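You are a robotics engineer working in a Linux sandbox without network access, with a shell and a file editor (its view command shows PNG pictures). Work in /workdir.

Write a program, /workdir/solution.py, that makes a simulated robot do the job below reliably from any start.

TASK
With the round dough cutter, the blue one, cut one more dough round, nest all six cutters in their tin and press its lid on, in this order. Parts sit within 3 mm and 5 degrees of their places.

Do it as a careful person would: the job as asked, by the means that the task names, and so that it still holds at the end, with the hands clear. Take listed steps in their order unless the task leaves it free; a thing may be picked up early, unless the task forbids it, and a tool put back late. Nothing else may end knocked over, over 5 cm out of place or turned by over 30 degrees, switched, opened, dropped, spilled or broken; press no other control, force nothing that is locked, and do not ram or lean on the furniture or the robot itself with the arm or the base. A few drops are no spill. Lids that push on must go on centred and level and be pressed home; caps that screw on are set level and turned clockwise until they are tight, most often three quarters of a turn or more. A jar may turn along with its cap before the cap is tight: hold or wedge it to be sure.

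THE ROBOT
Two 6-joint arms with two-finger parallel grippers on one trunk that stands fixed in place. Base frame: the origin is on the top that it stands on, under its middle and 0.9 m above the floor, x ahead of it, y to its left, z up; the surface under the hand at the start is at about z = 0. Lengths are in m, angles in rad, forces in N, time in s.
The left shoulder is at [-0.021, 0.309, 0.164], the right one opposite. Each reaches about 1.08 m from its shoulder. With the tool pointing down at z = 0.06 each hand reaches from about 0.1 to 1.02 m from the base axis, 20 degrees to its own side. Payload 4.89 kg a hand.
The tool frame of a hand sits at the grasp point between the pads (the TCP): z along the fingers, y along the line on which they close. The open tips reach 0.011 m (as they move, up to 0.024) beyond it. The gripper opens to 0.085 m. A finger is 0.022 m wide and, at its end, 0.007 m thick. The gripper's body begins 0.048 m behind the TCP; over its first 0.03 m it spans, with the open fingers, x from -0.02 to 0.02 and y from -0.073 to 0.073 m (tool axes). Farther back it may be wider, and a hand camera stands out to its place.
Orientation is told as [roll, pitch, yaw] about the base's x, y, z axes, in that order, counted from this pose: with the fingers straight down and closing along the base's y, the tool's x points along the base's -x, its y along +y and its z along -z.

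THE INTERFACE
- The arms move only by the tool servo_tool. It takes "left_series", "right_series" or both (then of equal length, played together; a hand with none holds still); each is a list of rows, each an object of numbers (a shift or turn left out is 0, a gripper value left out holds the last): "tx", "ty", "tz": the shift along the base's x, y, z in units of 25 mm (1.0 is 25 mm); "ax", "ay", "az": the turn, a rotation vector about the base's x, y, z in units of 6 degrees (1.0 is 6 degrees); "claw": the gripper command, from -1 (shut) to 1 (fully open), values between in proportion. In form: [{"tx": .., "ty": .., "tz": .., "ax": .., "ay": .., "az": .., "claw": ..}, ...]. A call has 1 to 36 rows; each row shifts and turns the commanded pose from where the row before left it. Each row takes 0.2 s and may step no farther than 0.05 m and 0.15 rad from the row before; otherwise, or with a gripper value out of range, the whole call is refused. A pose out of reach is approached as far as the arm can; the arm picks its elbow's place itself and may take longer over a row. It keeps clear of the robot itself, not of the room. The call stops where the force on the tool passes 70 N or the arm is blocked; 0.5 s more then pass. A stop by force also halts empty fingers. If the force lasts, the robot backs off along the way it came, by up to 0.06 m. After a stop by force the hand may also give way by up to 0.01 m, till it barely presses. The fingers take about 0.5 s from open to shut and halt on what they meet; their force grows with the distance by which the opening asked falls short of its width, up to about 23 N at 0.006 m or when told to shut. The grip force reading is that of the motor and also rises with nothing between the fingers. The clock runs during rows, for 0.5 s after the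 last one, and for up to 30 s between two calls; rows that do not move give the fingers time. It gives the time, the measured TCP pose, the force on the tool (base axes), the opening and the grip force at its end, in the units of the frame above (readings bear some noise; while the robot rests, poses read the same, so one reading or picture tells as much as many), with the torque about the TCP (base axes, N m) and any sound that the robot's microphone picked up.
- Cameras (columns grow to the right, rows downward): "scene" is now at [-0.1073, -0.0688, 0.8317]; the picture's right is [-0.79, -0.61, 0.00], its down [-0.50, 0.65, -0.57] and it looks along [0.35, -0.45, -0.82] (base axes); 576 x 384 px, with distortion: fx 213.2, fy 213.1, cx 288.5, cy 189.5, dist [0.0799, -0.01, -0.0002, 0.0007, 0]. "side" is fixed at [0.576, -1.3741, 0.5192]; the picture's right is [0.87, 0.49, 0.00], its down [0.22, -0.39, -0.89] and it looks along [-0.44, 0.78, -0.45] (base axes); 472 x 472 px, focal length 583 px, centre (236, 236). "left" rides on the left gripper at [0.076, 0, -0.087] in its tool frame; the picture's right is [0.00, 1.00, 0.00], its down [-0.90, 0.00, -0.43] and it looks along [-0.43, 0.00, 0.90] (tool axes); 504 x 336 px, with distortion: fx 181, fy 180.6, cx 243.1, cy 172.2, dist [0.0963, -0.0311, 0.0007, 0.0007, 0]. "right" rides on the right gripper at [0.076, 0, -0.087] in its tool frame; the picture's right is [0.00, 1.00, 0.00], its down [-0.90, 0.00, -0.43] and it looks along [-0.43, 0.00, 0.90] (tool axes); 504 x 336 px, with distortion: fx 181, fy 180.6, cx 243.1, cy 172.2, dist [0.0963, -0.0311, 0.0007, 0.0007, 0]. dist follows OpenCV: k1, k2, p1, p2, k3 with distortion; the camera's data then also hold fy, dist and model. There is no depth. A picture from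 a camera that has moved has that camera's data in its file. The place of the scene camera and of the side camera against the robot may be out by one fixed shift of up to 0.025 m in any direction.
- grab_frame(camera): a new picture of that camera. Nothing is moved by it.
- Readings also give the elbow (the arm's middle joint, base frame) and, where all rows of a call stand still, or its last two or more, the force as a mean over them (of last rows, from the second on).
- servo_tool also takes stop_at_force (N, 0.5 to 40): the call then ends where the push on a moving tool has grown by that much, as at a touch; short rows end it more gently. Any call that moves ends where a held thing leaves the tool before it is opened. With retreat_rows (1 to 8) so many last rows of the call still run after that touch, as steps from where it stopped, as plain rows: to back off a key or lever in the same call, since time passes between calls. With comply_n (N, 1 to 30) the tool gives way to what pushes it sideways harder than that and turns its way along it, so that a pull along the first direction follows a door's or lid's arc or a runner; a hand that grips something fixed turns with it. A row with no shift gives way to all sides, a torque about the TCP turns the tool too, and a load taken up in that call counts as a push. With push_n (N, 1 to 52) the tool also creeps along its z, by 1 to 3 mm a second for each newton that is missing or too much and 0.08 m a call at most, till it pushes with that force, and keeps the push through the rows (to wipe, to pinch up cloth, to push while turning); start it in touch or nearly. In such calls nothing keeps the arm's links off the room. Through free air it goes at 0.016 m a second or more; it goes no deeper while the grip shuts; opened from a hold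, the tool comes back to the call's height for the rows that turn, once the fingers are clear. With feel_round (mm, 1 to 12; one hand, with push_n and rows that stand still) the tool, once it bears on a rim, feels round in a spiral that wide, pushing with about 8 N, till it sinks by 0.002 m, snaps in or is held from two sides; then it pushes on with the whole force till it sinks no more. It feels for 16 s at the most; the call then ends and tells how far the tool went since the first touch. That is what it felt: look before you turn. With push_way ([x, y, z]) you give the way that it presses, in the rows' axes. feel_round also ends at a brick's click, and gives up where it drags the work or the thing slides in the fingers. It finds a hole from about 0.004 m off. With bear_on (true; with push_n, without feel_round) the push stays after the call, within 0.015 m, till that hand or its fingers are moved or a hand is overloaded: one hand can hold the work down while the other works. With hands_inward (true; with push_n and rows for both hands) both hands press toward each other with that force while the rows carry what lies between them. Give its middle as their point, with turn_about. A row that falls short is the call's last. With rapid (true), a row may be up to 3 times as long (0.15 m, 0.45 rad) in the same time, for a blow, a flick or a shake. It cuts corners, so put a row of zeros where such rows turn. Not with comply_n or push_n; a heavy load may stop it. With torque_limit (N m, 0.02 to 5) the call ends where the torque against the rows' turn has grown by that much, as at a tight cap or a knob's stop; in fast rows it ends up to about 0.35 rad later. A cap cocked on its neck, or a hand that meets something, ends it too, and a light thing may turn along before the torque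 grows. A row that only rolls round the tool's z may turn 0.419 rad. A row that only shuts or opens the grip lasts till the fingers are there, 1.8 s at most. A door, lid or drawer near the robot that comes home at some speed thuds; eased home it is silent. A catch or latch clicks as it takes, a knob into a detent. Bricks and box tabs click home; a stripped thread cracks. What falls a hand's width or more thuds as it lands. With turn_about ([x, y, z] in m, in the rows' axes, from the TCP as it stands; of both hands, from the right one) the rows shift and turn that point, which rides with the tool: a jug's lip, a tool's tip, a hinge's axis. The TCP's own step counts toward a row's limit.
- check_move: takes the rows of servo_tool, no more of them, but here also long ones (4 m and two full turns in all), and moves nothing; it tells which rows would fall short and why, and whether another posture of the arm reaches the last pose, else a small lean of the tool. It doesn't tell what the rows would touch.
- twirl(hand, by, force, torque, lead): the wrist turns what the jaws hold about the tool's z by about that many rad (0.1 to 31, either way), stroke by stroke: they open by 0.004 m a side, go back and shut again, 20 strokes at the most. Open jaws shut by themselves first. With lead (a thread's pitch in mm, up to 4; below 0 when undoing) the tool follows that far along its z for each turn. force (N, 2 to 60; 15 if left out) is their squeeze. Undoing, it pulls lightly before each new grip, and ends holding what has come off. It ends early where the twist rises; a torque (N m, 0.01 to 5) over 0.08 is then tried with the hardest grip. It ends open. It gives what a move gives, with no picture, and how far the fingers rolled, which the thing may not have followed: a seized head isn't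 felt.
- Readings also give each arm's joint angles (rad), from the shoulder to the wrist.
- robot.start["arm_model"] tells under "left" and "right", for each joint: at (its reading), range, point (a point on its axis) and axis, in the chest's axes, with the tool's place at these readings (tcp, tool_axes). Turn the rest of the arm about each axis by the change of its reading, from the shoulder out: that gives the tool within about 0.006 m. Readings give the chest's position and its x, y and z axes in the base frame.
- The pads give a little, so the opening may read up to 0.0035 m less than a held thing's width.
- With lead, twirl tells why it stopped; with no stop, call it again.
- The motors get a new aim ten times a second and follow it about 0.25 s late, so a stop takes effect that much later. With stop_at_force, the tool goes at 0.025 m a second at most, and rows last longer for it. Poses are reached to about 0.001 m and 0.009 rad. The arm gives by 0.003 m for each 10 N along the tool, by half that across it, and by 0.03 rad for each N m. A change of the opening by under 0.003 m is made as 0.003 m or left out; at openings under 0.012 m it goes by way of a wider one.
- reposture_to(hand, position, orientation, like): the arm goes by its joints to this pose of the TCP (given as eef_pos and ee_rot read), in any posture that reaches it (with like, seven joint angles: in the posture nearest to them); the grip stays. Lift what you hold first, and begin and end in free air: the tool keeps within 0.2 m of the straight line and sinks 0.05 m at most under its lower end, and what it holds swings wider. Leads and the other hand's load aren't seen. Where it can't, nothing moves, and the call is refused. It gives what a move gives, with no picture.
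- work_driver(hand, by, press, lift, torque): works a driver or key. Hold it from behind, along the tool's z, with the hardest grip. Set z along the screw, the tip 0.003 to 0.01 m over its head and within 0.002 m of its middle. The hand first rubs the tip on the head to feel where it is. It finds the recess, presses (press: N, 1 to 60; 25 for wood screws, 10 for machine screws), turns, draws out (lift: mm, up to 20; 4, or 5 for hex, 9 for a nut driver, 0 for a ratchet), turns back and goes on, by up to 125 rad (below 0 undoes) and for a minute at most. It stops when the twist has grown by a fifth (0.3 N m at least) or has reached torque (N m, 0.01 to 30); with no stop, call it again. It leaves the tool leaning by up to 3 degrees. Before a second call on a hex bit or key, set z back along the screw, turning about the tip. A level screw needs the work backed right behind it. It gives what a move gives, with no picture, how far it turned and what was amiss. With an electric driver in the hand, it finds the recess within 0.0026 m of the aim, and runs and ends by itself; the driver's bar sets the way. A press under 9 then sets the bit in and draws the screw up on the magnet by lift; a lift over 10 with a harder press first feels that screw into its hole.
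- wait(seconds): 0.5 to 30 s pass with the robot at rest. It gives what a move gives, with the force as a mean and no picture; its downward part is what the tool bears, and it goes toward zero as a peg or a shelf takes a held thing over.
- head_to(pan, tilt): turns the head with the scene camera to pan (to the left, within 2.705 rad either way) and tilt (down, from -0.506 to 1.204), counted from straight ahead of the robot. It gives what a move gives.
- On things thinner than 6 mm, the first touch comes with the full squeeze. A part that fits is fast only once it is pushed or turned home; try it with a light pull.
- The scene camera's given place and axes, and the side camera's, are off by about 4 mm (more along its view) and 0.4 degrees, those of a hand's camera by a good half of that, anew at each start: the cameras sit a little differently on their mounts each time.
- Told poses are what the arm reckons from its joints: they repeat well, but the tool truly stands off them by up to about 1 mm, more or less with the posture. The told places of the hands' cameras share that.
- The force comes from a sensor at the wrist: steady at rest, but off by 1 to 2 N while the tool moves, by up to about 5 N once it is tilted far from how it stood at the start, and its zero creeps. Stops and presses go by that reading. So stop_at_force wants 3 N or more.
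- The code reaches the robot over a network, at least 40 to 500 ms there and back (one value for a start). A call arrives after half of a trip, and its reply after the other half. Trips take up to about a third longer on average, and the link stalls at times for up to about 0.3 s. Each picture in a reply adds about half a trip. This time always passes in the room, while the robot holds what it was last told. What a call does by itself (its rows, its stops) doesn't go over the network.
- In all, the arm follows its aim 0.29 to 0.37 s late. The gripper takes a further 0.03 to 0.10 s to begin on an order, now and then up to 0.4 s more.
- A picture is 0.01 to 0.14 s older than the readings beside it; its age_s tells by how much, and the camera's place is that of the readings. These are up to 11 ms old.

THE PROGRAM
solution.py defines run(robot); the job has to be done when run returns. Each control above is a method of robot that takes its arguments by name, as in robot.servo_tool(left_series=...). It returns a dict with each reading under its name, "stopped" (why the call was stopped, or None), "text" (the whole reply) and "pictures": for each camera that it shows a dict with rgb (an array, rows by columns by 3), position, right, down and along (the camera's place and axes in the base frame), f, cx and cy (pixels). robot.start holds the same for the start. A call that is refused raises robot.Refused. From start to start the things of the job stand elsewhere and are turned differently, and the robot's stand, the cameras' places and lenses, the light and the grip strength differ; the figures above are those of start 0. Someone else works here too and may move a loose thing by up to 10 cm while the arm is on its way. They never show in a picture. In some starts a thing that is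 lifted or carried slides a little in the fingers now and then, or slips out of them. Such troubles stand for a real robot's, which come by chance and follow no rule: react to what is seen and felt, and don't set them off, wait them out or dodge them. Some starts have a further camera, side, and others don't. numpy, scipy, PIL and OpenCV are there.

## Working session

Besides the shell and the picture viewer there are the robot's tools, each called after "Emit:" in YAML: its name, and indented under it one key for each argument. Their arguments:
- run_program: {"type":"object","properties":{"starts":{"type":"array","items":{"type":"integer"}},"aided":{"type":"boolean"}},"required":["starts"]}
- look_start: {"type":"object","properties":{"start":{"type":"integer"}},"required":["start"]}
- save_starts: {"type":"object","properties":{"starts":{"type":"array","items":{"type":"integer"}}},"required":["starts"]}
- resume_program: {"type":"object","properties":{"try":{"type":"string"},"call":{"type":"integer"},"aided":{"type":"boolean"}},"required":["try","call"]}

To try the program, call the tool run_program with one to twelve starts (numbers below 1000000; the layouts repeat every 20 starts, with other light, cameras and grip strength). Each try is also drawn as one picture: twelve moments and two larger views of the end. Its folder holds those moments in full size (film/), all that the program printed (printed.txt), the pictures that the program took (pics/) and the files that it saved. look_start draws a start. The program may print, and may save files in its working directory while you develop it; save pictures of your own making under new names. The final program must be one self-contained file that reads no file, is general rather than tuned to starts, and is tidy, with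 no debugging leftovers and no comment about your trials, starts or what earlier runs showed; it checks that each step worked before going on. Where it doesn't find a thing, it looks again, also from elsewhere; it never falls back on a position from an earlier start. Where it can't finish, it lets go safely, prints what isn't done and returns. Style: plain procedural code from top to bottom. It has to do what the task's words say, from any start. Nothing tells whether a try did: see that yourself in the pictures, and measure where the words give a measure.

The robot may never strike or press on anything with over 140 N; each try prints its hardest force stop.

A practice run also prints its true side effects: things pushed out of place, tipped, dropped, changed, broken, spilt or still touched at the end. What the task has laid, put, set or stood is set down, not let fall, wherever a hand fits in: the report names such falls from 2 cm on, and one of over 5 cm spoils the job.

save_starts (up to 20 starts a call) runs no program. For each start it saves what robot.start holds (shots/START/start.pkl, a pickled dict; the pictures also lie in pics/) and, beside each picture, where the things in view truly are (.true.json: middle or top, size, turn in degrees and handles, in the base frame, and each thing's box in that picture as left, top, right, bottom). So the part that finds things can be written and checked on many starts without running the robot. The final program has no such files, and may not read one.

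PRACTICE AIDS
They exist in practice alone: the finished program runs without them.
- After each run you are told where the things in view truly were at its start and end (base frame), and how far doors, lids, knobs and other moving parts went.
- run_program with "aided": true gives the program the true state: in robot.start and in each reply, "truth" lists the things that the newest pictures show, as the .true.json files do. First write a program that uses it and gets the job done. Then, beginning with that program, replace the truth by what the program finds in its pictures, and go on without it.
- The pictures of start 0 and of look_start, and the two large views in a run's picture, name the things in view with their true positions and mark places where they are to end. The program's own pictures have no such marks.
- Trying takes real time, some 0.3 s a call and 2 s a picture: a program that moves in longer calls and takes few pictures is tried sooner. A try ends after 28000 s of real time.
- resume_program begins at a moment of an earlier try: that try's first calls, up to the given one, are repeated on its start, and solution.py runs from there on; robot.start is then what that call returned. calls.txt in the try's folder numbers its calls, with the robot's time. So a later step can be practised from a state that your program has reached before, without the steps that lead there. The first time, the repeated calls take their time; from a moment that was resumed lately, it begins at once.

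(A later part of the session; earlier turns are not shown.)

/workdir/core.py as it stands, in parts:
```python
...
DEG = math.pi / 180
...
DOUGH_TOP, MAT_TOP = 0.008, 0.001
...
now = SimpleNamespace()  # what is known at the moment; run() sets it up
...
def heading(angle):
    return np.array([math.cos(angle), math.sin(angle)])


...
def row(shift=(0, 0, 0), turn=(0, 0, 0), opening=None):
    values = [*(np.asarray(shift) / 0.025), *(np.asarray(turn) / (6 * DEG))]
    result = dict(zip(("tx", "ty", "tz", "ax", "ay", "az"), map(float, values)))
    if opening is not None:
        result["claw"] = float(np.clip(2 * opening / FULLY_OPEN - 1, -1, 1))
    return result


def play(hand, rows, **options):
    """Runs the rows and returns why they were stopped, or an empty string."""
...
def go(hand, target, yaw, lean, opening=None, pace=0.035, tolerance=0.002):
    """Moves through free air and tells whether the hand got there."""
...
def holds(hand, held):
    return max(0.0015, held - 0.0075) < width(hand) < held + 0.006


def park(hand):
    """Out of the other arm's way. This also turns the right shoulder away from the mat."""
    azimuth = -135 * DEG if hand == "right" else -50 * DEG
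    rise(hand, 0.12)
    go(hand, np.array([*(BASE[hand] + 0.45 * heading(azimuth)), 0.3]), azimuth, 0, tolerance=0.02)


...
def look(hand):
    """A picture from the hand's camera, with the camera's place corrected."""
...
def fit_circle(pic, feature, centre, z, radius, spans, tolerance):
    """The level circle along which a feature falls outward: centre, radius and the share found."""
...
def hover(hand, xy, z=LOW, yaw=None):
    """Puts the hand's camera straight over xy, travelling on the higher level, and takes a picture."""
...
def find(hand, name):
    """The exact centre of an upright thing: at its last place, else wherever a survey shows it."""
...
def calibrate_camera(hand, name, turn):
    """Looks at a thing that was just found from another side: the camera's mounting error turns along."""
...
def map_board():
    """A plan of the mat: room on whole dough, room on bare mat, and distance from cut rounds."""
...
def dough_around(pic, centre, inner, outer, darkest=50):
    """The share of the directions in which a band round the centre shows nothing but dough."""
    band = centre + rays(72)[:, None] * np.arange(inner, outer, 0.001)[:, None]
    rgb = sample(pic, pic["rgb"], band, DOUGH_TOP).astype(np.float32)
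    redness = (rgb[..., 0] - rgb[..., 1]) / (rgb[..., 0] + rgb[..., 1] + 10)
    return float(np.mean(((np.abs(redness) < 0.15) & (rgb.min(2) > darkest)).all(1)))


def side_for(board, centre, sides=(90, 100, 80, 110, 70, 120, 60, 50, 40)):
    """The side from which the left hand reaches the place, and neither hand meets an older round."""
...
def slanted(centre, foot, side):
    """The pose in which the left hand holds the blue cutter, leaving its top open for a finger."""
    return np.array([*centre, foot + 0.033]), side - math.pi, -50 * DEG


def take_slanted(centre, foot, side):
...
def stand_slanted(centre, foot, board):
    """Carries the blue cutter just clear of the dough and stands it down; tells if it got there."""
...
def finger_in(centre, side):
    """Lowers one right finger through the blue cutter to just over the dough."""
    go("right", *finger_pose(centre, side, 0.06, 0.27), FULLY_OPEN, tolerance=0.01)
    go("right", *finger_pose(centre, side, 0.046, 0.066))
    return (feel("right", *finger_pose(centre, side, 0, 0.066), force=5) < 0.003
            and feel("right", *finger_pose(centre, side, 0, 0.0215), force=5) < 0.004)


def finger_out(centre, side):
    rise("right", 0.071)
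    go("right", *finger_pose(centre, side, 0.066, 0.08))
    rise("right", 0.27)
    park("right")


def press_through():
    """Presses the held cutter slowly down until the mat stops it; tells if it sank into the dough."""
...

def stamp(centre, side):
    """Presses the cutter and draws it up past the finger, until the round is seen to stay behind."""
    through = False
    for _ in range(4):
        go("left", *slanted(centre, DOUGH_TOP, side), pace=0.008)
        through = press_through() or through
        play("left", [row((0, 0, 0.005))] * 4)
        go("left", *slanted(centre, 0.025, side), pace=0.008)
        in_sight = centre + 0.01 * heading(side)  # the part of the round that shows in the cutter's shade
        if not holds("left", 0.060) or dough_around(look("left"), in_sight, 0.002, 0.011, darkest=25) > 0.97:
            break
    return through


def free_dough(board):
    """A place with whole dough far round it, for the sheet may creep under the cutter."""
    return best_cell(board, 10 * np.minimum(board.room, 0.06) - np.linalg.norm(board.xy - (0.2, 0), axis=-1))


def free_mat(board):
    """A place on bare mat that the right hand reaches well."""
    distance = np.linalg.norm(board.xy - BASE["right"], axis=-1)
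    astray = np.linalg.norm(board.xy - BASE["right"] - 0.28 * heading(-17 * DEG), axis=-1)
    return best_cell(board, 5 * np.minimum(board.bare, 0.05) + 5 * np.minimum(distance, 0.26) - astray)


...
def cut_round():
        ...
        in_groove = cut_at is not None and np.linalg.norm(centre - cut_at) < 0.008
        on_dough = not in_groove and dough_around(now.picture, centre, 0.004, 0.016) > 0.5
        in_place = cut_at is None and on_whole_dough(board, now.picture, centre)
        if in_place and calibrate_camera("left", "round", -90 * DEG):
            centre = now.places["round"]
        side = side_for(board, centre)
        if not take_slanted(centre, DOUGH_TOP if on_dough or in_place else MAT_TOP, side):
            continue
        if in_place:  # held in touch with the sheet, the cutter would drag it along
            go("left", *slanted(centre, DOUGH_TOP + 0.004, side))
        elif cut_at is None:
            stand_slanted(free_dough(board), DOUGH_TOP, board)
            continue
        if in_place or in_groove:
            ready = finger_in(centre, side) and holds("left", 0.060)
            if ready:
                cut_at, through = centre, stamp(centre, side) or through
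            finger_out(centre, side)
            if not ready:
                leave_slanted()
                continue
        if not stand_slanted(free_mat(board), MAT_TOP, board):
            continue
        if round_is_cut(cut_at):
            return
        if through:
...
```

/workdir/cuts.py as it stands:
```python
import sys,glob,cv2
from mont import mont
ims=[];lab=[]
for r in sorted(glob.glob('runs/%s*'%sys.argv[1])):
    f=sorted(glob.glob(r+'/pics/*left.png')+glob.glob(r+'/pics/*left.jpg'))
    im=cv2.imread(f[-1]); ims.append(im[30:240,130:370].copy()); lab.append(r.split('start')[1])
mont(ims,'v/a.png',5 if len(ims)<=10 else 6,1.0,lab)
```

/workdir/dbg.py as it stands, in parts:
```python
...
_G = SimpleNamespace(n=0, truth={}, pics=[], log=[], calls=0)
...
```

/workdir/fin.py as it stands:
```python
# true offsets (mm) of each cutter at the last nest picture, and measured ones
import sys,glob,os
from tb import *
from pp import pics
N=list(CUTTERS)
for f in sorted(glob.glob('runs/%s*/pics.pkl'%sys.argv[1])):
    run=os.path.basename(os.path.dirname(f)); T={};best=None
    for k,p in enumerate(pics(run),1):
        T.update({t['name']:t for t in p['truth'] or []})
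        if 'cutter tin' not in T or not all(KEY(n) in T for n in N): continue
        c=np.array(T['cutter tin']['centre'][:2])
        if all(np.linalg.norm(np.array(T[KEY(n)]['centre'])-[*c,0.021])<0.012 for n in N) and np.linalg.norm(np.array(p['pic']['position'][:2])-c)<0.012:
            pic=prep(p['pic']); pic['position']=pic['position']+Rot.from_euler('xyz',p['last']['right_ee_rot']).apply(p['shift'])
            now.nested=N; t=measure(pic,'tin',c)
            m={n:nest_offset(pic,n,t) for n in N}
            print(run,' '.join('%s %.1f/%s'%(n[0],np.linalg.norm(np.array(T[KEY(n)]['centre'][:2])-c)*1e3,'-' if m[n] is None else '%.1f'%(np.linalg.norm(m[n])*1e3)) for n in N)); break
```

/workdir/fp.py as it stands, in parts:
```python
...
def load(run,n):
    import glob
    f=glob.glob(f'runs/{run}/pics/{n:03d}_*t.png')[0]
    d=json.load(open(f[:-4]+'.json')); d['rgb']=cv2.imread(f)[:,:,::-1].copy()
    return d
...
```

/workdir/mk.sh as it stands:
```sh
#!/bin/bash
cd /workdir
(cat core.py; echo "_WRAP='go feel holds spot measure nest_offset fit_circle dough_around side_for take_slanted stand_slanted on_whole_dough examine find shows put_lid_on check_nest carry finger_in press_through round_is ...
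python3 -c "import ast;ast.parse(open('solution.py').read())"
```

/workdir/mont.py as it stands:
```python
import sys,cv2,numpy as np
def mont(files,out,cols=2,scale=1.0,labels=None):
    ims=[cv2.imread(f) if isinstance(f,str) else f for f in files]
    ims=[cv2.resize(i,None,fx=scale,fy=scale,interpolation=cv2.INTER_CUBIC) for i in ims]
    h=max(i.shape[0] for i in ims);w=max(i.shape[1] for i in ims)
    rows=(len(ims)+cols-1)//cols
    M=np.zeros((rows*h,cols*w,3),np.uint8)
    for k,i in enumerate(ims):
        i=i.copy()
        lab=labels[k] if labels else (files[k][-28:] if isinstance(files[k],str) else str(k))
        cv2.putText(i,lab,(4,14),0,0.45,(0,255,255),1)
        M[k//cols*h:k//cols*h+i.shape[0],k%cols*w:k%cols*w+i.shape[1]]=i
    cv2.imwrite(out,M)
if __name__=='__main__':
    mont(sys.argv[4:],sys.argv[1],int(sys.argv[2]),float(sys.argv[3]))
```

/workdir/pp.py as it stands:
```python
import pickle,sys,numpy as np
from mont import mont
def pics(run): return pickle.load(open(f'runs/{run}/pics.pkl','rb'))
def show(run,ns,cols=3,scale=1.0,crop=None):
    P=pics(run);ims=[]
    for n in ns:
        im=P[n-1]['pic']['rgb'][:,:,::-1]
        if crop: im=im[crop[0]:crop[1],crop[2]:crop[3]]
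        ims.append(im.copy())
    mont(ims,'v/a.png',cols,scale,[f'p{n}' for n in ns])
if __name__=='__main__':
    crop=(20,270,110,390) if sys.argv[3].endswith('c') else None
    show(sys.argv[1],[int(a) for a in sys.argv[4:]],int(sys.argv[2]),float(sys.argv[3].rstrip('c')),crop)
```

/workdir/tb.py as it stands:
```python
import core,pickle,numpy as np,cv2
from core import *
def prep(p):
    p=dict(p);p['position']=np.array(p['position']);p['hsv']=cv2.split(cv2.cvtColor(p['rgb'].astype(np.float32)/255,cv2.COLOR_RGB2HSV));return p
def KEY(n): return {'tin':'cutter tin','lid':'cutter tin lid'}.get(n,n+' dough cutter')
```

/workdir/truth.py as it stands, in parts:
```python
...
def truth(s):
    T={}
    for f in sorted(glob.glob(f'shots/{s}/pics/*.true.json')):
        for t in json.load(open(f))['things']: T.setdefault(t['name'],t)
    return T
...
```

Emit:
run_program:
  starts: [472,474,475,478,462,484]
  aided: true

```text
start 472: the program ran to its end; ended at 358 s after 238 calls; force stops 0; side effects: none; picture: runs/069_start472/film.png
truly, at the start (base frame, m): round dough cutter middle [0.302, -0.182, 0.025], turned -83.0 degrees; dough sheet middle [0.389, -0.216, 0.004]; cutter tin middle [0.184, -0.627, 0.022], turned -87.0 degrees; giant dough cutter middle [0.024, -0.712, 0.017], turned 156.0 degrees; wide dough cutter middle [0.173, -0.764, 0.017], turned -91.0 degrees; large dough cutter middle [0.171, -0.874, 0.017], turned -178.0 degrees; small dough cutter middle [0.312, -0.653, 0.017], turned -92.0 degrees; tiny dough cutter middle [0.279, -0.811, 0.017], turned 171.0 degrees; cutter tin lid middle [0.008, -0.928, 0.019], turned 30.0 degrees; mug middle [0.51, -0.935, 0.048], turned -150.0 degrees; kitchen scale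 middle [0.32, -1.02, 0.009], turned -90.0 degrees; serving plate middle [0.45, -0.78, 0.01], turned -90.0 degrees; kitchen scale tare button middle [0.234, -1.075, 0.019], slid to -0.0 (shut 0.0, open 0.002); silicone baking mat middle [0.45, -0.2, 0.0], its own corners [[0.199, 0.15, 0.0], [0.198, -0.55, 0.0], [0.701, -0.55, 0.0], [0.702, 0.15, 0.0]], 99% lying open; rolling pin middle [0.43, 0.24, 0.028], turned 2.0 degrees; sponge middle [0.515, -1.07, 0.016]
truly, at the end (base frame, m): round dough cutter middle [0.185, -0.628, 0.021], turned -57.0 degrees; dough sheet middle [0.389, -0.216, 0.005]; cutter tin middle [0.185, -0.629, 0.022], turned -87.0 degrees; giant dough cutter middle [0.186, -0.63, 0.021], turned -169.0 degrees; wide dough cutter middle [0.185, -0.629, 0.021], turned -109.0 degrees; large dough cutter middle [0.185, -0.629, 0.021], turned -64.0 degrees; small dough cutter middle [0.185, -0.629, 0.021], turned -19.0 degrees; tiny dough cutter middle [0.185, -0.629, 0.021], turned -97.0 degrees; cutter tin lid middle [0.185, -0.629, 0.053], turned 156.0 degrees; rolling pin middle [0.43, 0.24, 0.028], turned 2.0 degrees; serving plate middle [0.45, -0.78, 0.01], turned -90.0 degrees; dough round middle [0.284, -0.314, 0.005]; dough scrap middle [0.252, -0.295, 0.004]; silicone baking mat middle [0.45, -0.2, 0.0], its own corners [[0.199, 0.15, 0.0], [0.198, -0.55, 0.0], [0.701, -0.55, 0.0], [0.702, 0.15, 0.0]], 99% lying open; dough round middle [0.274, -0.254, 0.006]; artificial mandarin plant middle [0.568, -0.468, 0.119], turned -40.0 degrees
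truly, parts that move: kitchen scale tare button slides from 0 (shut) to 2 (open) mm: -0 at the start, -0 to -0 on the way, -0 at the end; pan cupboard door turns from 0 (shut) to 108 (open) degrees: 0 at the start, 0 to 0 on the way, 0 at the end
A thing slipped out of the right hand.
Done: a round is cut, the six cutters are nested and the lid is on.

start 474: the program ran to its end; ended at 374 s after 212 calls; force stops 0; side effects: none; picture: runs/069_start474/film.png
truly, at the start (base frame, m): round dough cutter middle [0.302, -0.282, 0.025], turned -83.0 degrees; dough sheet middle [0.389, -0.316, 0.004]; cutter tin middle [0.188, -0.725, 0.022], turned -90.0 degrees; giant dough cutter middle [0.029, -0.716, 0.017], turned -117.0 degrees; wide dough cutter middle [0.162, -0.865, 0.017], turned -90.0 degrees; large dough cutter middle [0.289, -0.908, 0.017], turned -9.0 degrees; small dough cutter middle [0.294, -0.813, 0.017], turned -58.0 degrees; tiny dough cutter middle [0.3, -0.695, 0.017], turned -66.0 degrees; cutter tin lid middle [0.05, -1.031, 0.019], turned -80.0 degrees; serving plate middle [0.45, -0.88, 0.01], turned -90.0 degrees; mug middle [0.51, -1.035, 0.048], turned -150.0 degrees; kitchen scale middle [0.32, -1.12, 0.009], turned -90.0 degrees; rolling pin middle [0.43, 0.14, 0.028], turned 2.0 degrees; measuring jug middle [0.64, -0.865, 0.073], turned -120.0 degrees; kitchen scale tare button middle [0.234, -1.175, 0.019], slid to -0.0 (shut 0.0, open 0.002); sponge middle [0.515, -1.17, 0.016]
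truly, at the end (base frame, m): round dough cutter middle [0.188, -0.725, 0.021], turned -161.0 degrees; dough sheet middle [0.39, -0.313, 0.005]; cutter tin middle [0.187, -0.726, 0.022], turned -90.0 degrees; giant dough cutter middle [0.187, -0.727, 0.021], turned -90.0 degrees; wide dough cutter middle [0.186, -0.726, 0.021], turned -82.0 degrees; large dough cutter middle [0.186, -0.726, 0.021], turned -12.0 degrees; small dough cutter middle [0.187, -0.725, 0.021], turned -65.0 degrees; tiny dough cutter middle [0.187, -0.726, 0.021], turned -85.0 degrees; cutter tin lid middle [0.187, -0.726, 0.053], turned -57.0 degrees; rolling pin middle [0.43, 0.14, 0.028], turned 2.0 degrees; serving plate middle [0.45, -0.88, 0.01], turned -90.0 degrees; dough round middle [0.287, -0.407, 0.005]; dough scrap middle [0.259, -0.386, 0.004]; dough round middle [0.277, -0.348, 0.005]; artificial mandarin plant middle [0.568, -0.567, 0.119], turned -40.0 degrees
truly, parts that move: kitchen scale tare button slides from 0 (shut) to 2 (open) mm: -0 at the start, -0 to -0 on the way, -0 at the end; pan cupboard door turns from 0 (shut) to 108 (open) degrees: 0 at the start, 0 to 0 on the way, 0 at the end
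Done: a round is cut, the six cutters are nested and the lid is on.
In doubt: the cutter went through the dough, but the round was not seen lying there

start 475: the program ran to its end; ended at 371 s after 212 calls; force stops 0; side effects: none; picture: runs/069_start475/film.png
truly, at the start (base frame, m): round dough cutter middle [0.281, -0.374, 0.018], turned -163.0 degrees; dough sheet middle [0.389, -0.166, 0.004]; cutter tin middle [0.192, -0.582, 0.022], turned -87.0 degrees; giant dough cutter middle [0.004, -0.654, 0.017], turned -160.0 degrees; wide dough cutter middle [0.167, -0.718, 0.017], turned -97.0 degrees; large dough cutter middle [0.289, -0.777, 0.017], turned 88.0 degrees; small dough cutter middle [0.306, -0.595, 0.017], turned -5.0 degrees; tiny dough cutter middle [0.365, -0.578, 0.017], turned -169.0 degrees; cutter tin lid middle [0.045, -0.893, 0.019], turned 133.0 degrees; kitchen scale tare button middle [0.234, -1.025, 0.019], slid to -0.0 (shut 0.0, open 0.002); kitchen scale middle [0.32, -0.97, 0.009], turned -90.0 degrees; silicone baking mat middle [0.45, -0.15, 0.0], its own corners [[0.199, 0.2, 0.0], [0.198, -0.5, 0.0], [0.701, -0.5, 0.0], [0.702, 0.2, 0.0]], 99% lying open; dough round middle [0.274, -0.204, 0.006]; rolling pin middle [0.43, 0.29, 0.028], turned 2.0 degrees; dough scrap middle [0.252, -0.245, 0.004]; dough round middle [0.284, -0.264, 0.005]
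truly, at the end (base frame, m): round dough cutter middle [0.192, -0.583, 0.021], turned -151.0 degrees; dough sheet middle [0.382, -0.165, 0.005]; cutter tin middle [0.192, -0.582, 0.022], turned -87.0 degrees; giant dough cutter middle [0.193, -0.581, 0.021], turned -107.0 degrees; wide dough cutter middle [0.191, -0.582, 0.021], turned -77.0 degrees; large dough cutter middle [0.191, -0.583, 0.021], turned -176.0 degrees; small dough cutter middle [0.192, -0.584, 0.021], turned 73.0 degrees; tiny dough cutter middle [0.192, -0.582, 0.021], turned -72.0 degrees; cutter tin lid middle [0.192, -0.582, 0.053], turned -96.0 degrees; serving plate middle [0.45, -0.73, 0.01], turned -90.0 degrees; rolling pin middle [0.43, 0.29, 0.028], turned 2.0 degrees; dough round middle [0.28, -0.265, 0.005]; silicone baking mat middle [0.444, -0.15, 0.0], its own corners [[0.19, 0.197, 0.0], [0.198, -0.502, 0.0], [0.701, -0.495, 0.0], [0.693, 0.197, 0.0]], 100% lying open; dough scrap middle [0.249, -0.247, 0.004]; dough round middle [0.269, -0.206, 0.006]; artificial mandarin plant middle [0.567, -0.415, 0.119], turned -39.0 degrees
truly, parts that move: kitchen scale tare button slides from 0 (shut) to 2 (open) mm: -0 at the start, -0 to -0 on the way, -0 at the end; pan cupboard door turns from 0 (shut) to 108 (open) degrees: 0 at the start, 0 to 0 on the way, 0 at the end
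Done: a round is cut, the six cutters are nested and the lid is on.

start 478: the program ran to its end; ended at 352 s after 233 calls; force stops 0; side effects: none; picture: runs/069_start478/film.png
truly, at the start (base frame, m): round dough cutter middle [0.216, -0.239, 0.018], turned 2.0 degrees; dough sheet middle [0.389, -0.266, 0.004]; cutter tin middle [0.188, -0.675, 0.022], turned -90.0 degrees; giant dough cutter middle [0.001, -0.66, 0.017], turned -75.0 degrees; wide dough cutter middle [0.162, -0.815, 0.017], turned -90.0 degrees; large dough cutter middle [0.275, -0.886, 0.017], turned -32.0 degrees; small dough cutter middle [0.256, -0.769, 0.017], turned -63.0 degrees; tiny dough cutter middle [0.336, -0.642, 0.017], turned 127.0 degrees; cutter tin lid middle [0.022, -0.93, 0.019], turned -102.0 degrees; mug middle [0.51, -0.985, 0.048], turned -150.0 degrees; serving plate middle [0.45, -0.83, 0.01], turned -90.0 degrees; rolling pin middle [0.43, 0.19, 0.028], turned 2.0 degrees; kitchen scale middle [0.32, -1.07, 0.009], turned -90.0 degrees; silicone baking mat middle [0.45, -0.25, 0.0], its own corners [[0.199, 0.1, 0.0], [0.198, -0.6, 0.0], [0.701, -0.6, 0.0], [0.702, 0.1, 0.0]], 99% lying open; kitchen scale tare button middle [0.234, -1.125, 0.019], slid to -0.0 (shut 0.0, open 0.002); measuring jug middle [0.64, -0.815, 0.073], turned -120.0 degrees
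truly, at the end (base frame, m): round dough cutter middle [0.188, -0.675, 0.021], turned -56.0 degrees; dough sheet middle [0.389, -0.265, 0.005]; cutter tin middle [0.188, -0.676, 0.022], turned -90.0 degrees; giant dough cutter middle [0.188, -0.676, 0.021], turned -34.0 degrees; wide dough cutter middle [0.188, -0.676, 0.021], turned -76.0 degrees; large dough cutter middle [0.189, -0.676, 0.021], turned -30.0 degrees; small dough cutter middle [0.187, -0.676, 0.021], turned -40.0 degrees; tiny dough cutter middle [0.189, -0.676, 0.021], turned 103.0 degrees; cutter tin lid middle [0.188, -0.676, 0.053], turned -72.0 degrees; rolling pin middle [0.43, 0.19, 0.028], turned 2.0 degrees; serving plate middle [0.45, -0.83, 0.01], turned -90.0 degrees; dough round middle [0.284, -0.364, 0.005]; dough scrap middle [0.252, -0.345, 0.004]; dough round middle [0.274, -0.304, 0.006]; artificial mandarin plant middle [0.568, -0.518, 0.119], turned -40.0 degrees
truly, parts that move: kitchen scale tare button slides from 0 (shut) to 2 (open) mm: -0 at the start, -0 to -0 on the way, -0 at the end; pan cupboard door turns from 0 (shut) to 108 (open) degrees: 0 at the start, 0 to 0 on the way, 0 at the end
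A thing slipped out of the right hand.
Done: a round is cut, the six cutters are nested and the lid is on.

start 462: the program ran to its end; ended at 332 s after 226 calls; force stops 0; side effects: none; picture: runs/069_start462/film.png
truly, at the start (base frame, m): round dough cutter middle [0.218, -0.413, 0.018], turned -105.0 degrees; dough sheet middle [0.389, -0.166, 0.004]; cutter tin middle [0.183, -0.588, 0.022], turned -92.0 degrees; giant dough cutter middle [0.012, -0.66, 0.017], turned 120.0 degrees; wide dough cutter middle [0.162, -0.715, 0.017], turned -90.0 degrees; large dough cutter middle [0.269, -0.775, 0.017], turned -21.0 degrees; small dough cutter middle [0.307, -0.64, 0.017], turned -106.0 degrees; tiny dough cutter middle [0.352, -0.55, 0.017], turned 74.0 degrees; cutter tin lid middle [0.056, -0.883, 0.019], turned -126.0 degrees; kitchen scale tare button middle [0.234, -1.025, 0.019], slid to -0.0 (shut 0.0, open 0.002); kitchen scale middle [0.32, -0.97, 0.009], turned -90.0 degrees; silicone baking mat middle [0.45, -0.15, 0.0], its own corners [[0.199, 0.2, 0.0], [0.199, -0.5, 0.0], [0.702, -0.5, 0.0], [0.702, 0.2, 0.0]], 99% lying open; dough round middle [0.274, -0.204, 0.006]; dough round middle [0.284, -0.264, 0.005]; mug middle [0.51, -0.885, 0.048], turned -150.0 degrees; dough scrap middle [0.252, -0.245, 0.004]
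truly, at the end (base frame, m): round dough cutter middle [0.185, -0.59, 0.021], turned -45.0 degrees; dough sheet middle [0.389, -0.166, 0.005]; cutter tin middle [0.184, -0.59, 0.022], turned -92.0 degrees; giant dough cutter middle [0.185, -0.59, 0.021], turned 166.0 degrees; wide dough cutter middle [0.185, -0.59, 0.021], turned -74.0 degrees; large dough cutter middle [0.185, -0.59, 0.021], turned 75.0 degrees; small dough cutter middle [0.185, -0.59, 0.021], turned -30.0 degrees; tiny dough cutter middle [0.186, -0.59, 0.021], turned 134.0 degrees; cutter tin lid middle [0.184, -0.59, 0.053], turned 1.0 degrees; serving plate middle [0.45, -0.73, 0.01], turned -90.0 degrees; rolling pin middle [0.43, 0.29, 0.028], turned 2.0 degrees; silicone baking mat middle [0.45, -0.15, 0.0], its own corners [[0.198, 0.2, 0.0], [0.199, -0.499, 0.0], [0.701, -0.5, 0.0], [0.701, 0.2, 0.0]], 99% lying open; dough round middle [0.284, -0.264, 0.005]; dough scrap middle [0.253, -0.245, 0.004]; dough round middle [0.274, -0.204, 0.006]; kitchen scale middle [0.32, -0.97, 0.009], turned -90.0 degrees
truly, parts that move: kitchen scale tare button slides from 0 (shut) to 2 (open) mm: -0 at the start, -0 to -0 on the way, -0 at the end
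Done: a round is cut, the six cutters are nested and the lid is on.

start 484: the program ran to its end; ended at 336 s after 222 calls; force stops 0; side effects: none; picture: runs/069_start484/film.png
truly, at the start (base frame, m): round dough cutter middle [0.216, -0.194, 0.018], turned 94.0 degrees; dough sheet middle [0.389, -0.266, 0.004]; cutter tin middle [0.185, -0.669, 0.022], turned -91.0 degrees; giant dough cutter middle [-0.028, -0.695, 0.017], turned 175.0 degrees; wide dough cutter middle [0.162, -0.815, 0.017], turned -90.0 degrees; large dough cutter middle [0.275, -0.875, 0.017], turned -33.0 degrees; small dough cutter middle [0.3, -0.771, 0.017], turned -51.0 degrees; tiny dough cutter middle [0.335, -0.691, 0.017], turned 141.0 degrees; cutter tin lid middle [0.012, -0.942, 0.019], turned 80.0 degrees; silicone baking mat middle [0.45, -0.25, 0.0], its own corners [[0.199, 0.1, 0.0], [0.199, -0.6, 0.0], [0.702, -0.6, 0.0], [0.702, 0.1, 0.0]], 99% lying open; serving plate middle [0.45, -0.83, 0.01], turned -90.0 degrees; mug middle [0.51, -0.985, 0.048], turned -150.0 degrees; kitchen scale middle [0.32, -1.07, 0.009], turned -90.0 degrees; rolling pin middle [0.43, 0.19, 0.028], turned 2.0 degrees; measuring jug middle [0.64, -0.815, 0.073], turned -120.0 degrees; kitchen scale tare button middle [0.234, -1.125, 0.019], slid to -0.0 (shut 0.0, open 0.002)
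truly, at the end (base frame, m): round dough cutter middle [0.184, -0.672, 0.021], turned 36.0 degrees; dough sheet middle [0.389, -0.266, 0.005]; cutter tin middle [0.184, -0.671, 0.022], turned -91.0 degrees; giant dough cutter middle [0.184, -0.671, 0.021], turned -143.0 degrees; wide dough cutter middle [0.184, -0.671, 0.021], turned -78.0 degrees; large dough cutter middle [0.185, -0.671, 0.021], turned -32.0 degrees; small dough cutter middle [0.184, -0.671, 0.021], turned -58.0 degrees; tiny dough cutter middle [0.185, -0.671, 0.021], turned 122.0 degrees; cutter tin lid middle [0.184, -0.671, 0.053], turned 112.0 degrees; rolling pin middle [0.43, 0.19, 0.028], turned 2.0 degrees; serving plate middle [0.45, -0.83, 0.01], turned -90.0 degrees; dough round middle [0.284, -0.364, 0.005]; dough scrap middle [0.252, -0.345, 0.004]; dough round middle [0.274, -0.304, 0.006]; artificial mandarin plant middle [0.569, -0.517, 0.119], turned -40.0 degrees
truly, parts that move: kitchen scale tare button slides from 0 (shut) to 2 (open) mm: -0 at the start, -0 to -0 on the way, -0 at the end; pan cupboard door turns from 0 (shut) to 108 (open) degrees: 0 at the start, 0 to 0 on the way, 0 at the end
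Done: a round is cut, the six cutters are nested and the lid is on.
```

```bash
cd /workdir; python3 cuts.py 069; python3 fin.py 069; grep -v -E "fit_circle.*0.0340|holds.*True" runs/069_start474/log.txt | head -45 | cut -c1-170
```

```text
069_start462 g 1.0/1.1 w 0.0/1.0 t 1.0/1.1 s 0.0/0.6 r 0.0/0.9 l 1.0/1.4
069_start472 g 1.0/0.9 w 0.0/0.2 t 0.0/0.8 s 0.0/0.6 r 1.0/1.1 l 0.0/0.5
069_start474 g 1.0/1.0 w 1.4/0.8 t 1.0/0.3 s 0.0/0.4 r 1.0/1.2 l 1.0/1.0
069_start475 g 1.4/1.2 w 1.0/0.5 t 1.0/0.1 s 1.0/1.1 r 1.0/0.5 l 1.0/0.7
069_start478 g 1.0/0.5 w 1.0/0.5 t 0.0/0.4 s 1.0/1.1 r 1.0/0.6 l 1.0/0.7
069_start484 g 1.4/0.6 w 0.0/0.2 t 1.0/0.8 s 1.0/0.7 r 1.0/0.7 l 0.0/0.8
[7 c3 p1] spot round [0.36, -0.27] 0.3000 -> ([0.296, -0.284],0.9333) 
[12 c6 p2] spot round [0.296, -0.284] 0.1300 -> ([0.3, -0.284],0.8627) 
[12 c6 p2] measure round [0.3, -0.284] -> [0.299, -0.2846] err [-3.0, -2.6]
[12 c7 p3] measure round [0.299, -0.2846] -> [0.2991, -0.2847] err [-2.9, -2.7]
[12 c7 p3] examine left round [0.296, -0.284] -> [0.299, -0.2846] 
[12 c7 p3] find left round -> [0.299, -0.2846] 
[12 c7 p3] dough_around [0.299, -0.2846] 0.0040 0.0160 -> 1.0000 
[12 c7 p3] dough_around [0.299, -0.2846] 0.0372 0.0390 -> 1.0000 
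[12 c7 p3] dough_around [0.299, -0.2846] 0.0020 0.0200 -> 1.0000 
[12 c7 p3] on_whole_dough [0.299, -0.2846] -> True 
[17 c9 p4] spot round [0.299, -0.2846] 0.1300 -> ([0.301, -0.2786],0.7995) 
[17 c9 p4] measure round [0.301, -0.2786] -> [0.2998, -0.2798] err [-2.2, 2.2]
[17 c10 p5] measure round [0.2998, -0.2798] -> [0.2998, -0.2798] err [-2.2, 2.2]
[17 c10 p5] examine left round [0.299, -0.2846] -1.5708 -> [0.2998, -0.2798] 
[22 c12 p6] spot round [0.299, -0.2846] 0.1300 -> ([0.299, -0.2846],0.8508) 
[22 c12 p6] measure round [0.299, -0.2846] -> [0.299, -0.2846] err [-3.0, -2.6]
[22 c13 p7] measure round [0.299, -0.2846] -> [0.2989, -0.2846] err [-3.1, -2.6]
[22 c13 p7] examine left round [0.299, -0.2846] -> [0.299, -0.2846] 
[22 c13 p7] calibrate_camera left round -1.5708 -> True 
[22 c14 p7] side_for [0.3018, -0.2826] -> 1.9199 
[30 c18 p8] shows round [0.3018, -0.2826] 0.0250 -> True 
[33 c19 p8] feel left [0.3018, -0.2826, 0.041] -1.2217 -0.8727 -> 0.0011 F [-0.1, 1.1, 1.5] z 0.0409
[36 c20 p8] take_slanted [0.3018, -0.2826] 0.0080 1.9199 -> True 
[50 c24 p8] feel right [0.3203, -0.3333, 0.066] 0.3491 0 -> 0.0005 F [0.2, 0.1, -0.3] z 0.0657
[53 c25 p8] feel right [0.3203, -0.3333, 0.0215] 0.3491 0 -> 0.0001 F [0.8, 0.0, 0.2] z 0.0214
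[53 c25 p8] finger_in [0.3018, -0.2826] 1.9199 -> True 
[54 c27 p8] STOP stopped in row 14 (left hand): the force on the tool changed by as much as was asked; the commanded pose now l
[58 c28 p8] STOP stopped in row 25 (left hand): the force on the tool changed by as much as was asked; the commanded pose now l
[64 c28 p8] press_through -> True 
[67 c31 p9] dough_around [0.2984, -0.2732] 0.0020 0.0110 -> 1.0000 
[81 c36 p9] side_for [0.328, -0.522] -> 1.3963 
[88 c39 p9] feel left [0.328, -0.522, 0.034] -1.7453 -0.8727 -> 0.0001 F [-0.5, 0.5, -0.2] z 0.0339
[92 c41 p9] stand_slanted [0.328, -0.522] 0.0010 -> True 
[96 c43 p10] fit_circle [0.3018, -0.2826] 0.0080 0.0290 0.0012 -> ([0.3037, -0.2791],0.0278,0.6000) 
[96 c43 p10] round_is_cut [0.3018, -0.2826] -> False 
[105 c47 p11] spot tin [0.17, -0.78] 0.3000 -> ([0.192, -0.724],0.9424) 
[105 c47 p11] spot lid [0.17, -0.78] 0.3000 -> ([0.056, -1.03],0.4159) 
[105 c47 p11] spot giant [0.17, -0.78] 0.3000 -> ([0.034, -0.716],0.8845) 
[105 c47 p11] spot wide [0.17, -0.78] 0.3000 -> ([0.166, -0.864],0.9964) 
[105 c47 p11] spot tiny [0.17, -0.78] 0.3000 -> ([0.304, -0.696],0.9989) 
[105 c47 p11] spot small [0.17, -0.78] 0.3000 -> ([0.298, -0.812],0.9990) 
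[105 c47 p11] spot large [0.17, -0.78] 0.3000 -> ([0.294, -0.908],0.9992) 
[109 c49 p12] spot tin [0.02, -0.74] 0.3000 -> ([0.192, -0.726],0.7719) 
[109 c49 p12] spot lid [0.02, -0.74] 0.3000 -> ([0.054, -1.032],0.9726) 
[109 c49 p12] spot giant [0.02, -0.74] 0.3000 -> ([0.036, -0.716],0.9688) 
```

View /workdir/v/a.png

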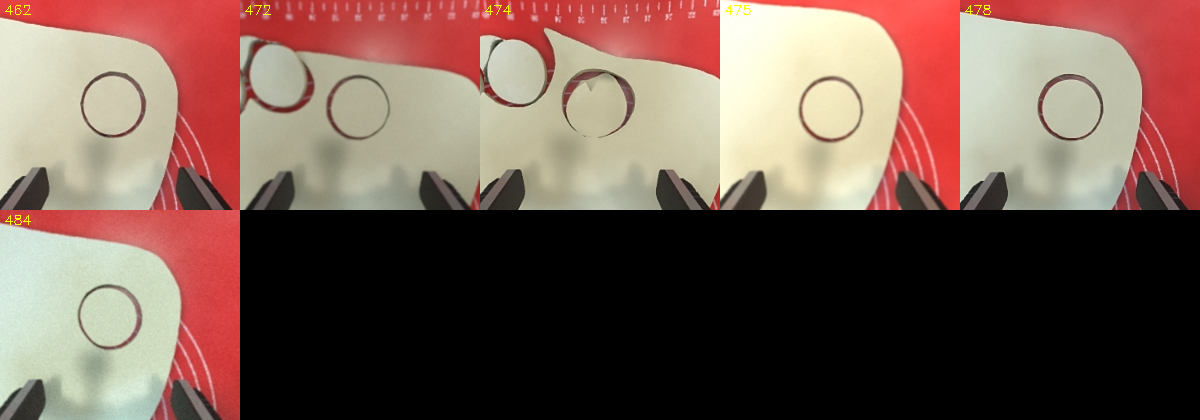

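```bash
cd /workdir; python3 - <<'E'
import pickle,cv2,numpy as np
P=pickle.load(open('runs/069_start474/pics.pkl','rb'))
a=P[7]['pic']['rgb'][60:300,130:370,::-1]; b=P[8]['pic']['rgb'][60:300,130:370,::-1]; c=P[9]['pic']['rgb'][40:200,170:330,::-1]
cv2.imwrite('v/a.png',np.hstack([cv2.resize(x,(520,520),interpolation=cv2.INTER_CUBIC) for x in (a,b,c)]))
for k in (7,8,9):
    print([ (t['name'],t['centre'],t.get('top_z')) for t in P[k]['truth'] if 'sheet' in t['name'] or t['name'].startswith('round')])
E
sed -n 20,34p runs/069_start474/calls.txt | cut -c1-220
```

```text
[('round dough cutter', [0.302, -0.282, 0.025], None), ('dough sheet', [0.389, -0.316, 0.004], 0.008)]
[('round dough cutter', [0.302, -0.282, 0.042], None), ('dough sheet', [0.39, -0.313, 0.005], 0.019)]
[('round dough cutter', [0.329, -0.521, 0.018], None), ('dough sheet', [0.39, -0.313, 0.005], 0.015)]
20 36.3 s servo_tool
21 37.5 s servo_tool
22 45.2 s servo_tool
23 47.5 s servo_tool
24 50.4 s servo_tool
25 53.2 s servo_tool
26 54.5 s servo_tool
27 58.2 s servo_tool
28 64.1 s servo_tool
29 66.0 s servo_tool
30 67.2 s servo_tool
31 67.6 s grab_frame
32 69.5 s servo_tool
33 71.0 s servo_tool
34 74.0 s servo_tool
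```

View /workdir/v/a.png

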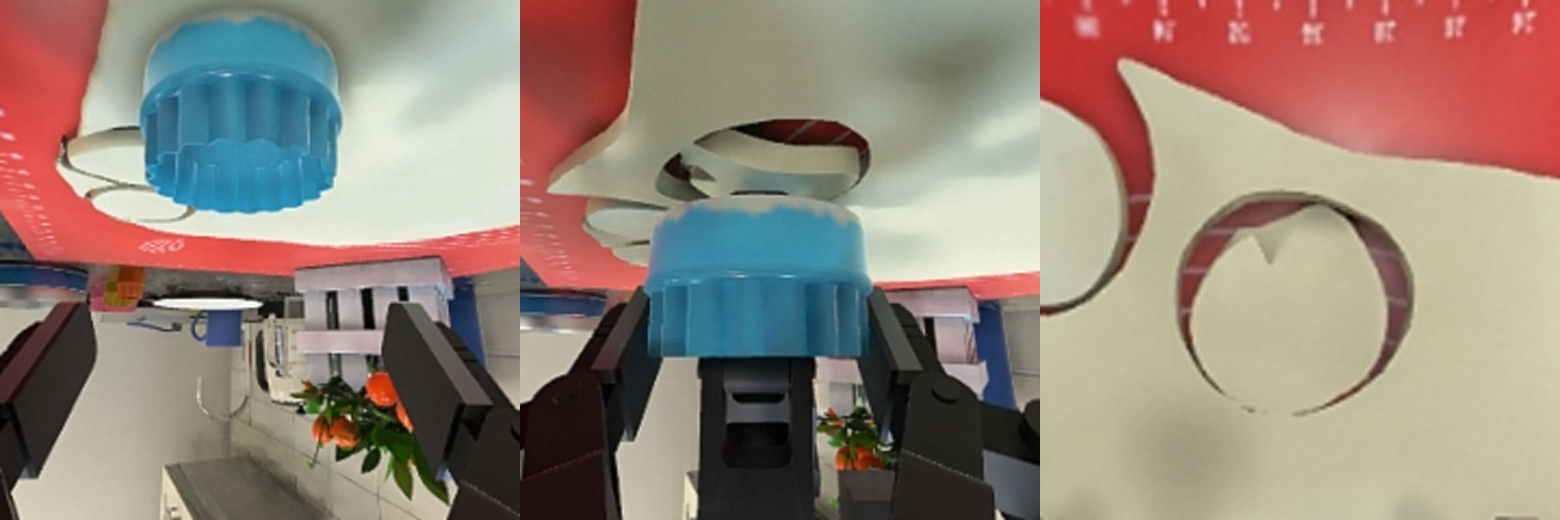

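```bash
cd /workdir; python3 - <<'E'
import glob,re,pickle,numpy as np
for r in sorted(glob.glob('runs/06[489]*')):
    L=open(r+'/log.txt').read().split('\n')
    i=[k for k,l in enumerate(L) if 'finger_in' in l]; j=[k for k,l in enumerate(L) if 'press_through' in l]
    rows=[re.search(r'row (\d+)',l).group(1) for l in L[i[0]:j[0]] if 'STOP' in l]
    k=[n for n,l in enumerate(L) if 'round_is_cut' in l][0]
    fit=[l for l in L[:k] if 'fit_circle' in l][-1].split('->')[1]
    P=pickle.load(open(r+'/pics.pkl','rb')); tz=[t.get('top_z') for p in P if p['cam']=='left' for t in p['truth'] if t['name']=='dough sheet']
    print(r[5:],rows,len(j),fit,tz[-3:])
E
```

```text
064_start402 ['17'] 1  ([0.3307, -0.0748],0.0261,1.0000)  [0.008, 0.009, 0.009]
064_start403 ['19'] 1  ([0.301, -0.2337],0.0261,1.0000)  [0.008, 0.009, 0.009]
064_start408 ['18'] 1  ([0.3041, -0.2291],0.0272,0.9500)  [0.008, 0.01, 0.01]
064_start424 ['18'] 1  ([0.3211, -0.175],0.0267,1.0000)  [0.008, 0.01, 0.009]
064_start425 ['13', '20'] 1  ([0.3063, -0.2272],0.0267,0.8444)  [0.008, 0.01, 0.01]
064_start427 ['20'] 1  ([0.3001, -0.2323],0.0272,1.0000)  [0.008, 0.009, 0.009]
064_start430 ['17'] 1  ([0.3004, -0.2308],0.0277,1.0000)  [0.008, 0.01, 0.01]
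064_start431 ['19'] 1  ([0.302, -0.2302],0.0269,0.9556)  [0.008, 0.01, 0.01]
068_start460 ['16'] 1  ([0.3039, -0.2291],0.0271,0.8722)  [0.011, 0.011, 0.011]
068_start461 ['18'] 1  ([0.3003, -0.2313],0.0261,1.0000)  [0.01, 0.009, 0.009]
068_start462 ['15', '15'] 1  ([0.3227, -0.0676],0.0263,1.0000)  [0.009, 0.009, 0.009]
068_start463 ['18', '18'] 1  ([0.301, -0.2326],0.0274,1.0000)  [0.01, 0.01, 0.01]
068_start464 ['18'] 1  ([0.3296, -0.1729],0.0264,1.0000)  [0.009, 0.009, 0.009]
068_start465 ['19'] 1  ([0.3069, -0.2288],0.0269,1.0000)  [0.009, 0.009, 0.009]
068_start466 ['18', '18'] 1  ([0.3065, -0.2309],0.0266,1.0000)  [0.009, 0.009, 0.009]
068_start467 ['14', '24'] 1  ([0.3016, -0.2331],0.0273,0.6611)  [0.04, 0.027, 0.027]
068_start468 ['19'] 1  ([0.3033, -0.2303],0.0273,1.0000)  [0.009, 0.009, 0.009]
068_start469 ['19'] 1  ([0.3021, -0.282],0.0265,1.0000)  [0.009, 0.009, 0.009]
068_start470 ['18'] 1  ([0.3018, -0.2316],0.0267,0.9056)  [0.011, 0.01, 0.01]
068_start471 ['17', '18'] 1  ([0.3014, -0.2319],0.0266,0.8222)  [0.01, 0.01, 0.01]
069_start462 ['16'] 1  ([0.3221, -0.069],0.0265,1.0000)  [0.008, 0.009, 0.009]
069_start472 ['18'] 1  ([0.2994, -0.181],0.0264,1.0000)  [0.008, 0.009, 0.009]
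069_start474 ['14', '25'] 1  ([0.3037, -0.2791],0.0278,0.6000)  [0.008, 0.019, 0.015]
069_start475 ['18'] 1  ([0.3341, -0.0723],0.0266,1.0000)  [0.008, 0.009, 0.009]
069_start478 ['17'] 1  ([0.3319, -0.1719],0.0267,1.0000)  [0.008, 0.009, 0.009]
069_start484 ['17'] 1  ([0.326, -0.1744],0.0261,1.0000)  [0.008, 0.009, 0.009]
```

```bash
cd /workdir; cat > rows.py <<'E'
import glob,re,pickle,numpy as np,sys
for r in sorted(sum((glob.glob('runs/%s*'%a) for a in sys.argv[1:]),[])):
    L=open(r+'/log.txt').read().split('\n')
    i=[k for k,l in enumerate(L) if 'finger_in' in l]; j=[k for k,l in enumerate(L) if 'press_through' in l]
    rows=[re.search(r'row (\d+)',l).group(1) for l in L[i[0]:j[0]] if 'STOP' in l]
    k=[n for n,l in enumerate(L) if 'round_is_cut' in l][0]
    fit=[l for l in L[:k] if 'fit_circle' in l][-1].split('->')[1]
    P=pickle.load(open(r+'/pics.pkl','rb')); tz=[t.get('top_z') for p in P if p['cam']=='left' for t in p['truth'] if t['name']=='dough sheet']
    print(r[5:],rows,len(j),fit,tz[-3:])
E
python3 rows.py 066; python3 - <<'E'
import pickle,cv2,numpy as np
ims=[]
for r in ('068_start467','064_start425'):
    P=[p for p in pickle.load(open('runs/%s/pics.pkl'%r,'rb')) if p['cam']=='left']
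    sl=[p for p in P if abs(p['last']['left_ee_rot'][1])>0.6 or abs(p['last']['left_ee_rot'][0])>0.6]
    a=sl[-2]['pic']['rgb'][60:300,130:370,::-1]; b=sl[-1]['pic']['rgb'][60:300,130:370,::-1]; c=P[-1]['pic']['rgb'][40:200,170:330,::-1]
    ims.append(np.hstack([cv2.resize(x,(420,420),interpolation=cv2.INTER_CUBIC) for x in (a,b,c)]))
cv2.imwrite('v/a.png',np.vstack(ims))
E
```

```text
066_start424 ['9', '25'] 1  ([0.3224, -0.1745],0.0239,0.8167)  [0.008, 0.033, 0.041]
066_start441 ['17'] 2  ([0.3717, -0.183],0.0266,1.0000)  [0.023, 0.01, 0.009]
066_start445 ['18'] 1  ([0.3846, -0.1884],0.0261,1.0000)  [0.008, 0.009, 0.009]
066_start449 ['17'] 1  ([0.3694, -0.2317],0.0260,1.0000)  [0.008, 0.009, 0.009]
066_start453 ['18'] 1  ([0.3772, -0.0777],0.0268,1.0000)  [0.008, 0.009, 0.009]
066_start456 ['18'] 1  ([0.3808, -0.1835],0.0258,1.0000)  [0.008, 0.009, 0.009]
066_start457 ['17'] 1  ([0.3735, -0.1764],0.0271,1.0000)  [0.008, 0.009, 0.009]
066_start459 ['16'] 1  ([0.3744, -0.1788],0.0265,1.0000)  [0.008, 0.009, 0.009]
```

View /workdir/v/a.png

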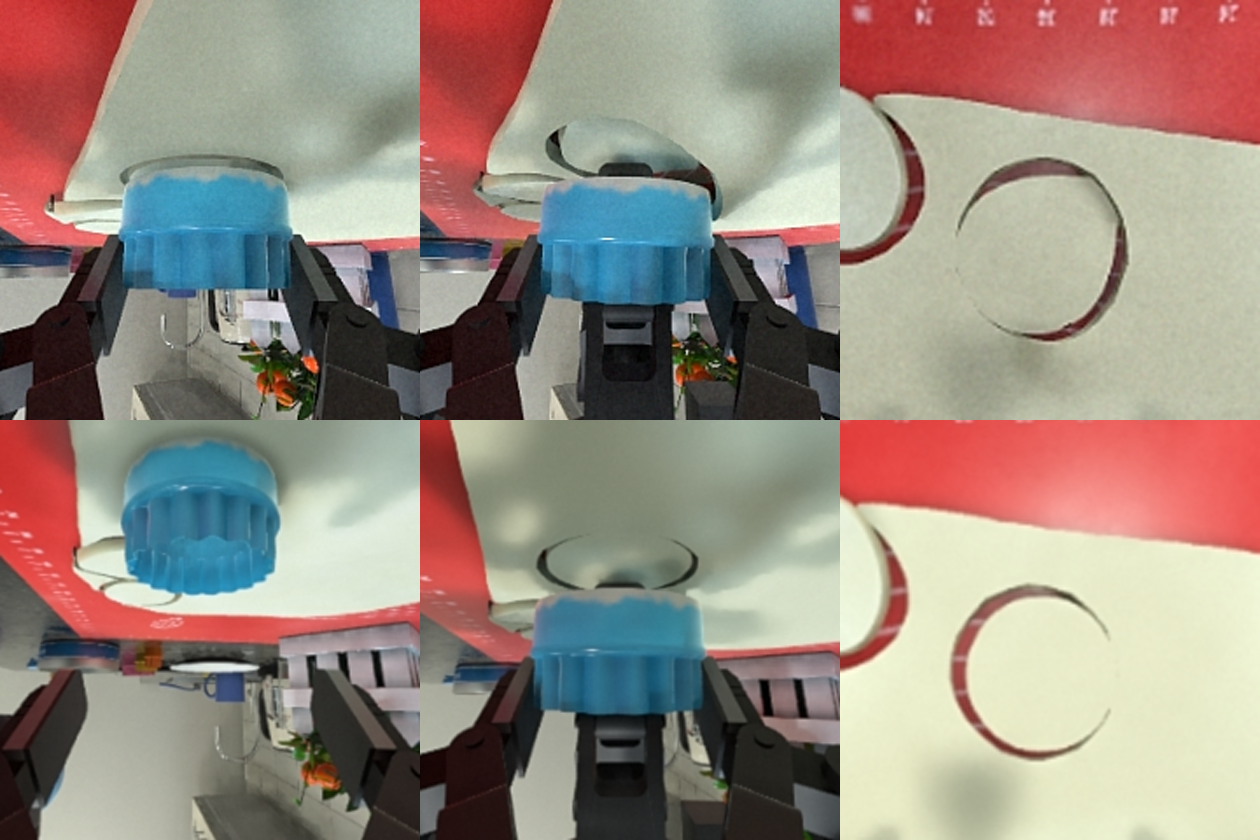

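```bash
cd /workdir; python3 - <<'E'
s=open('core.py').read()
old=s[s.index('def stamp('):s.index('def free_dough')]
new='''def draw_out(centre, side):
    """Draws the cutter up past the finger; it goes down again until the round is seen to stay behind."""
    in_sight = centre + 0.01 * heading(side)  # the part of the round that shows in the cutter's shade
    for attempt in range(4):
        if attempt:
            go("left", *slanted(centre, DOUGH_TOP, side), pace=0.008)
            press_through()
        play("left", [row((0, 0, 0.005))] * 4)
        go("left", *slanted(centre, 0.025, side), pace=0.008)
        if not holds("left", 0.060) or dough_around(look("left"), in_sight, 0.002, 0.011, darkest=25) > 0.97:
            break


'''
s=s.replace(old,new)
old=s[s.index('        if in_place:  # held in touch'):s.index('        elif cut_at is None:')]
new='''        if in_place:
            cut_at, through = centre, press_through()
'''
s=s.replace(old,new)
old='''                cut_at, through = centre, stamp(centre, side) or through
'''
new='''                draw_out(centre, side)
'''
assert old in s
s=s.replace(old,new)
open('core.py','w').write(s)
E
cat > probe.py <<'E'
_out=[]; _ims=[]
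def _T():
    r=now.robot.grab_frame(camera='left'); T={t['name']:t for t in r['truth']}
    t=T.get('dough sheet',{}); return np.array(t.get('centre',[0,0])[:2]), t.get('top_z',0)
def _probe(robot):
    now.robot, now.reply, now.camera_shift = robot, robot.start, {'left': np.zeros(3), 'right': np.zeros(3)}
    now.places, now.nested, now.landing_errors, now.doubts = {}, [], [], []
    park('right'); board=map_board()
    c=find('left','round'); calibrate_camera('left','round',-90*DEG); c=now.places['round']
    sh=np.array(_G.truth['dough sheet']['centre'][:2]); s0=sh
    spots=[(-0.045,0.105),(0.03,0.075),(-0.01,0.0),(0.06,0.0),(0.025,-0.07)]
    try:
        for k in range(5):
            side=side_for(board,c); n=len(_G.log)
            if not take_slanted(c,DOUGH_TOP,side): _out.append('miss'); c=find('left','round'); continue
            th=press_through(); rows=[l.split('row ')[1][:2] for l in _G.log[n:] if 'STOP' in l]
            ok=finger_in(c,side); n=_G.n
            draw_out(c,side); n=_G.n-n; finger_out(c,side)
            s,z=_T()
            stand_slanted(s+spots[k+1 if k==4 else k] if k<4 else free_mat(board),DOUGH_TOP if k<4 else MAT_TOP,board)
            pic=hover('left',c); f=fit_circle(pic,pic['rgb'][...,1].astype(np.float32)/255,c,DOUGH_TOP,0.029,(0.007,0.004,0.003),0.0012)
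            _ims.append(pic['rgb'][55:215,165:325,::-1])
            _out.append('%s%s%s n%d cr%.0f z%.0f r%.1f/%.2f'%('+'.join(rows),'' if th else ' NT','' if ok else ' NF',n,1e3*np.linalg.norm(s-s0),z*1e3,f[1]*1e3,f[2])); s0=s
            if k<4: c=find('left','round')
    finally:
        print(' | '.join(_out))
        while len(_ims)<5: _ims.append(np.zeros((160,160,3),np.uint8))
        cv2.imwrite('my.png',np.hstack(_ims))
_run=_probe
E
sed -i 's/spots\[k+1 if k==4 else k\]/spots[k]/' probe.py; ./mk.sh probe.py
```

```text
(no output)
```

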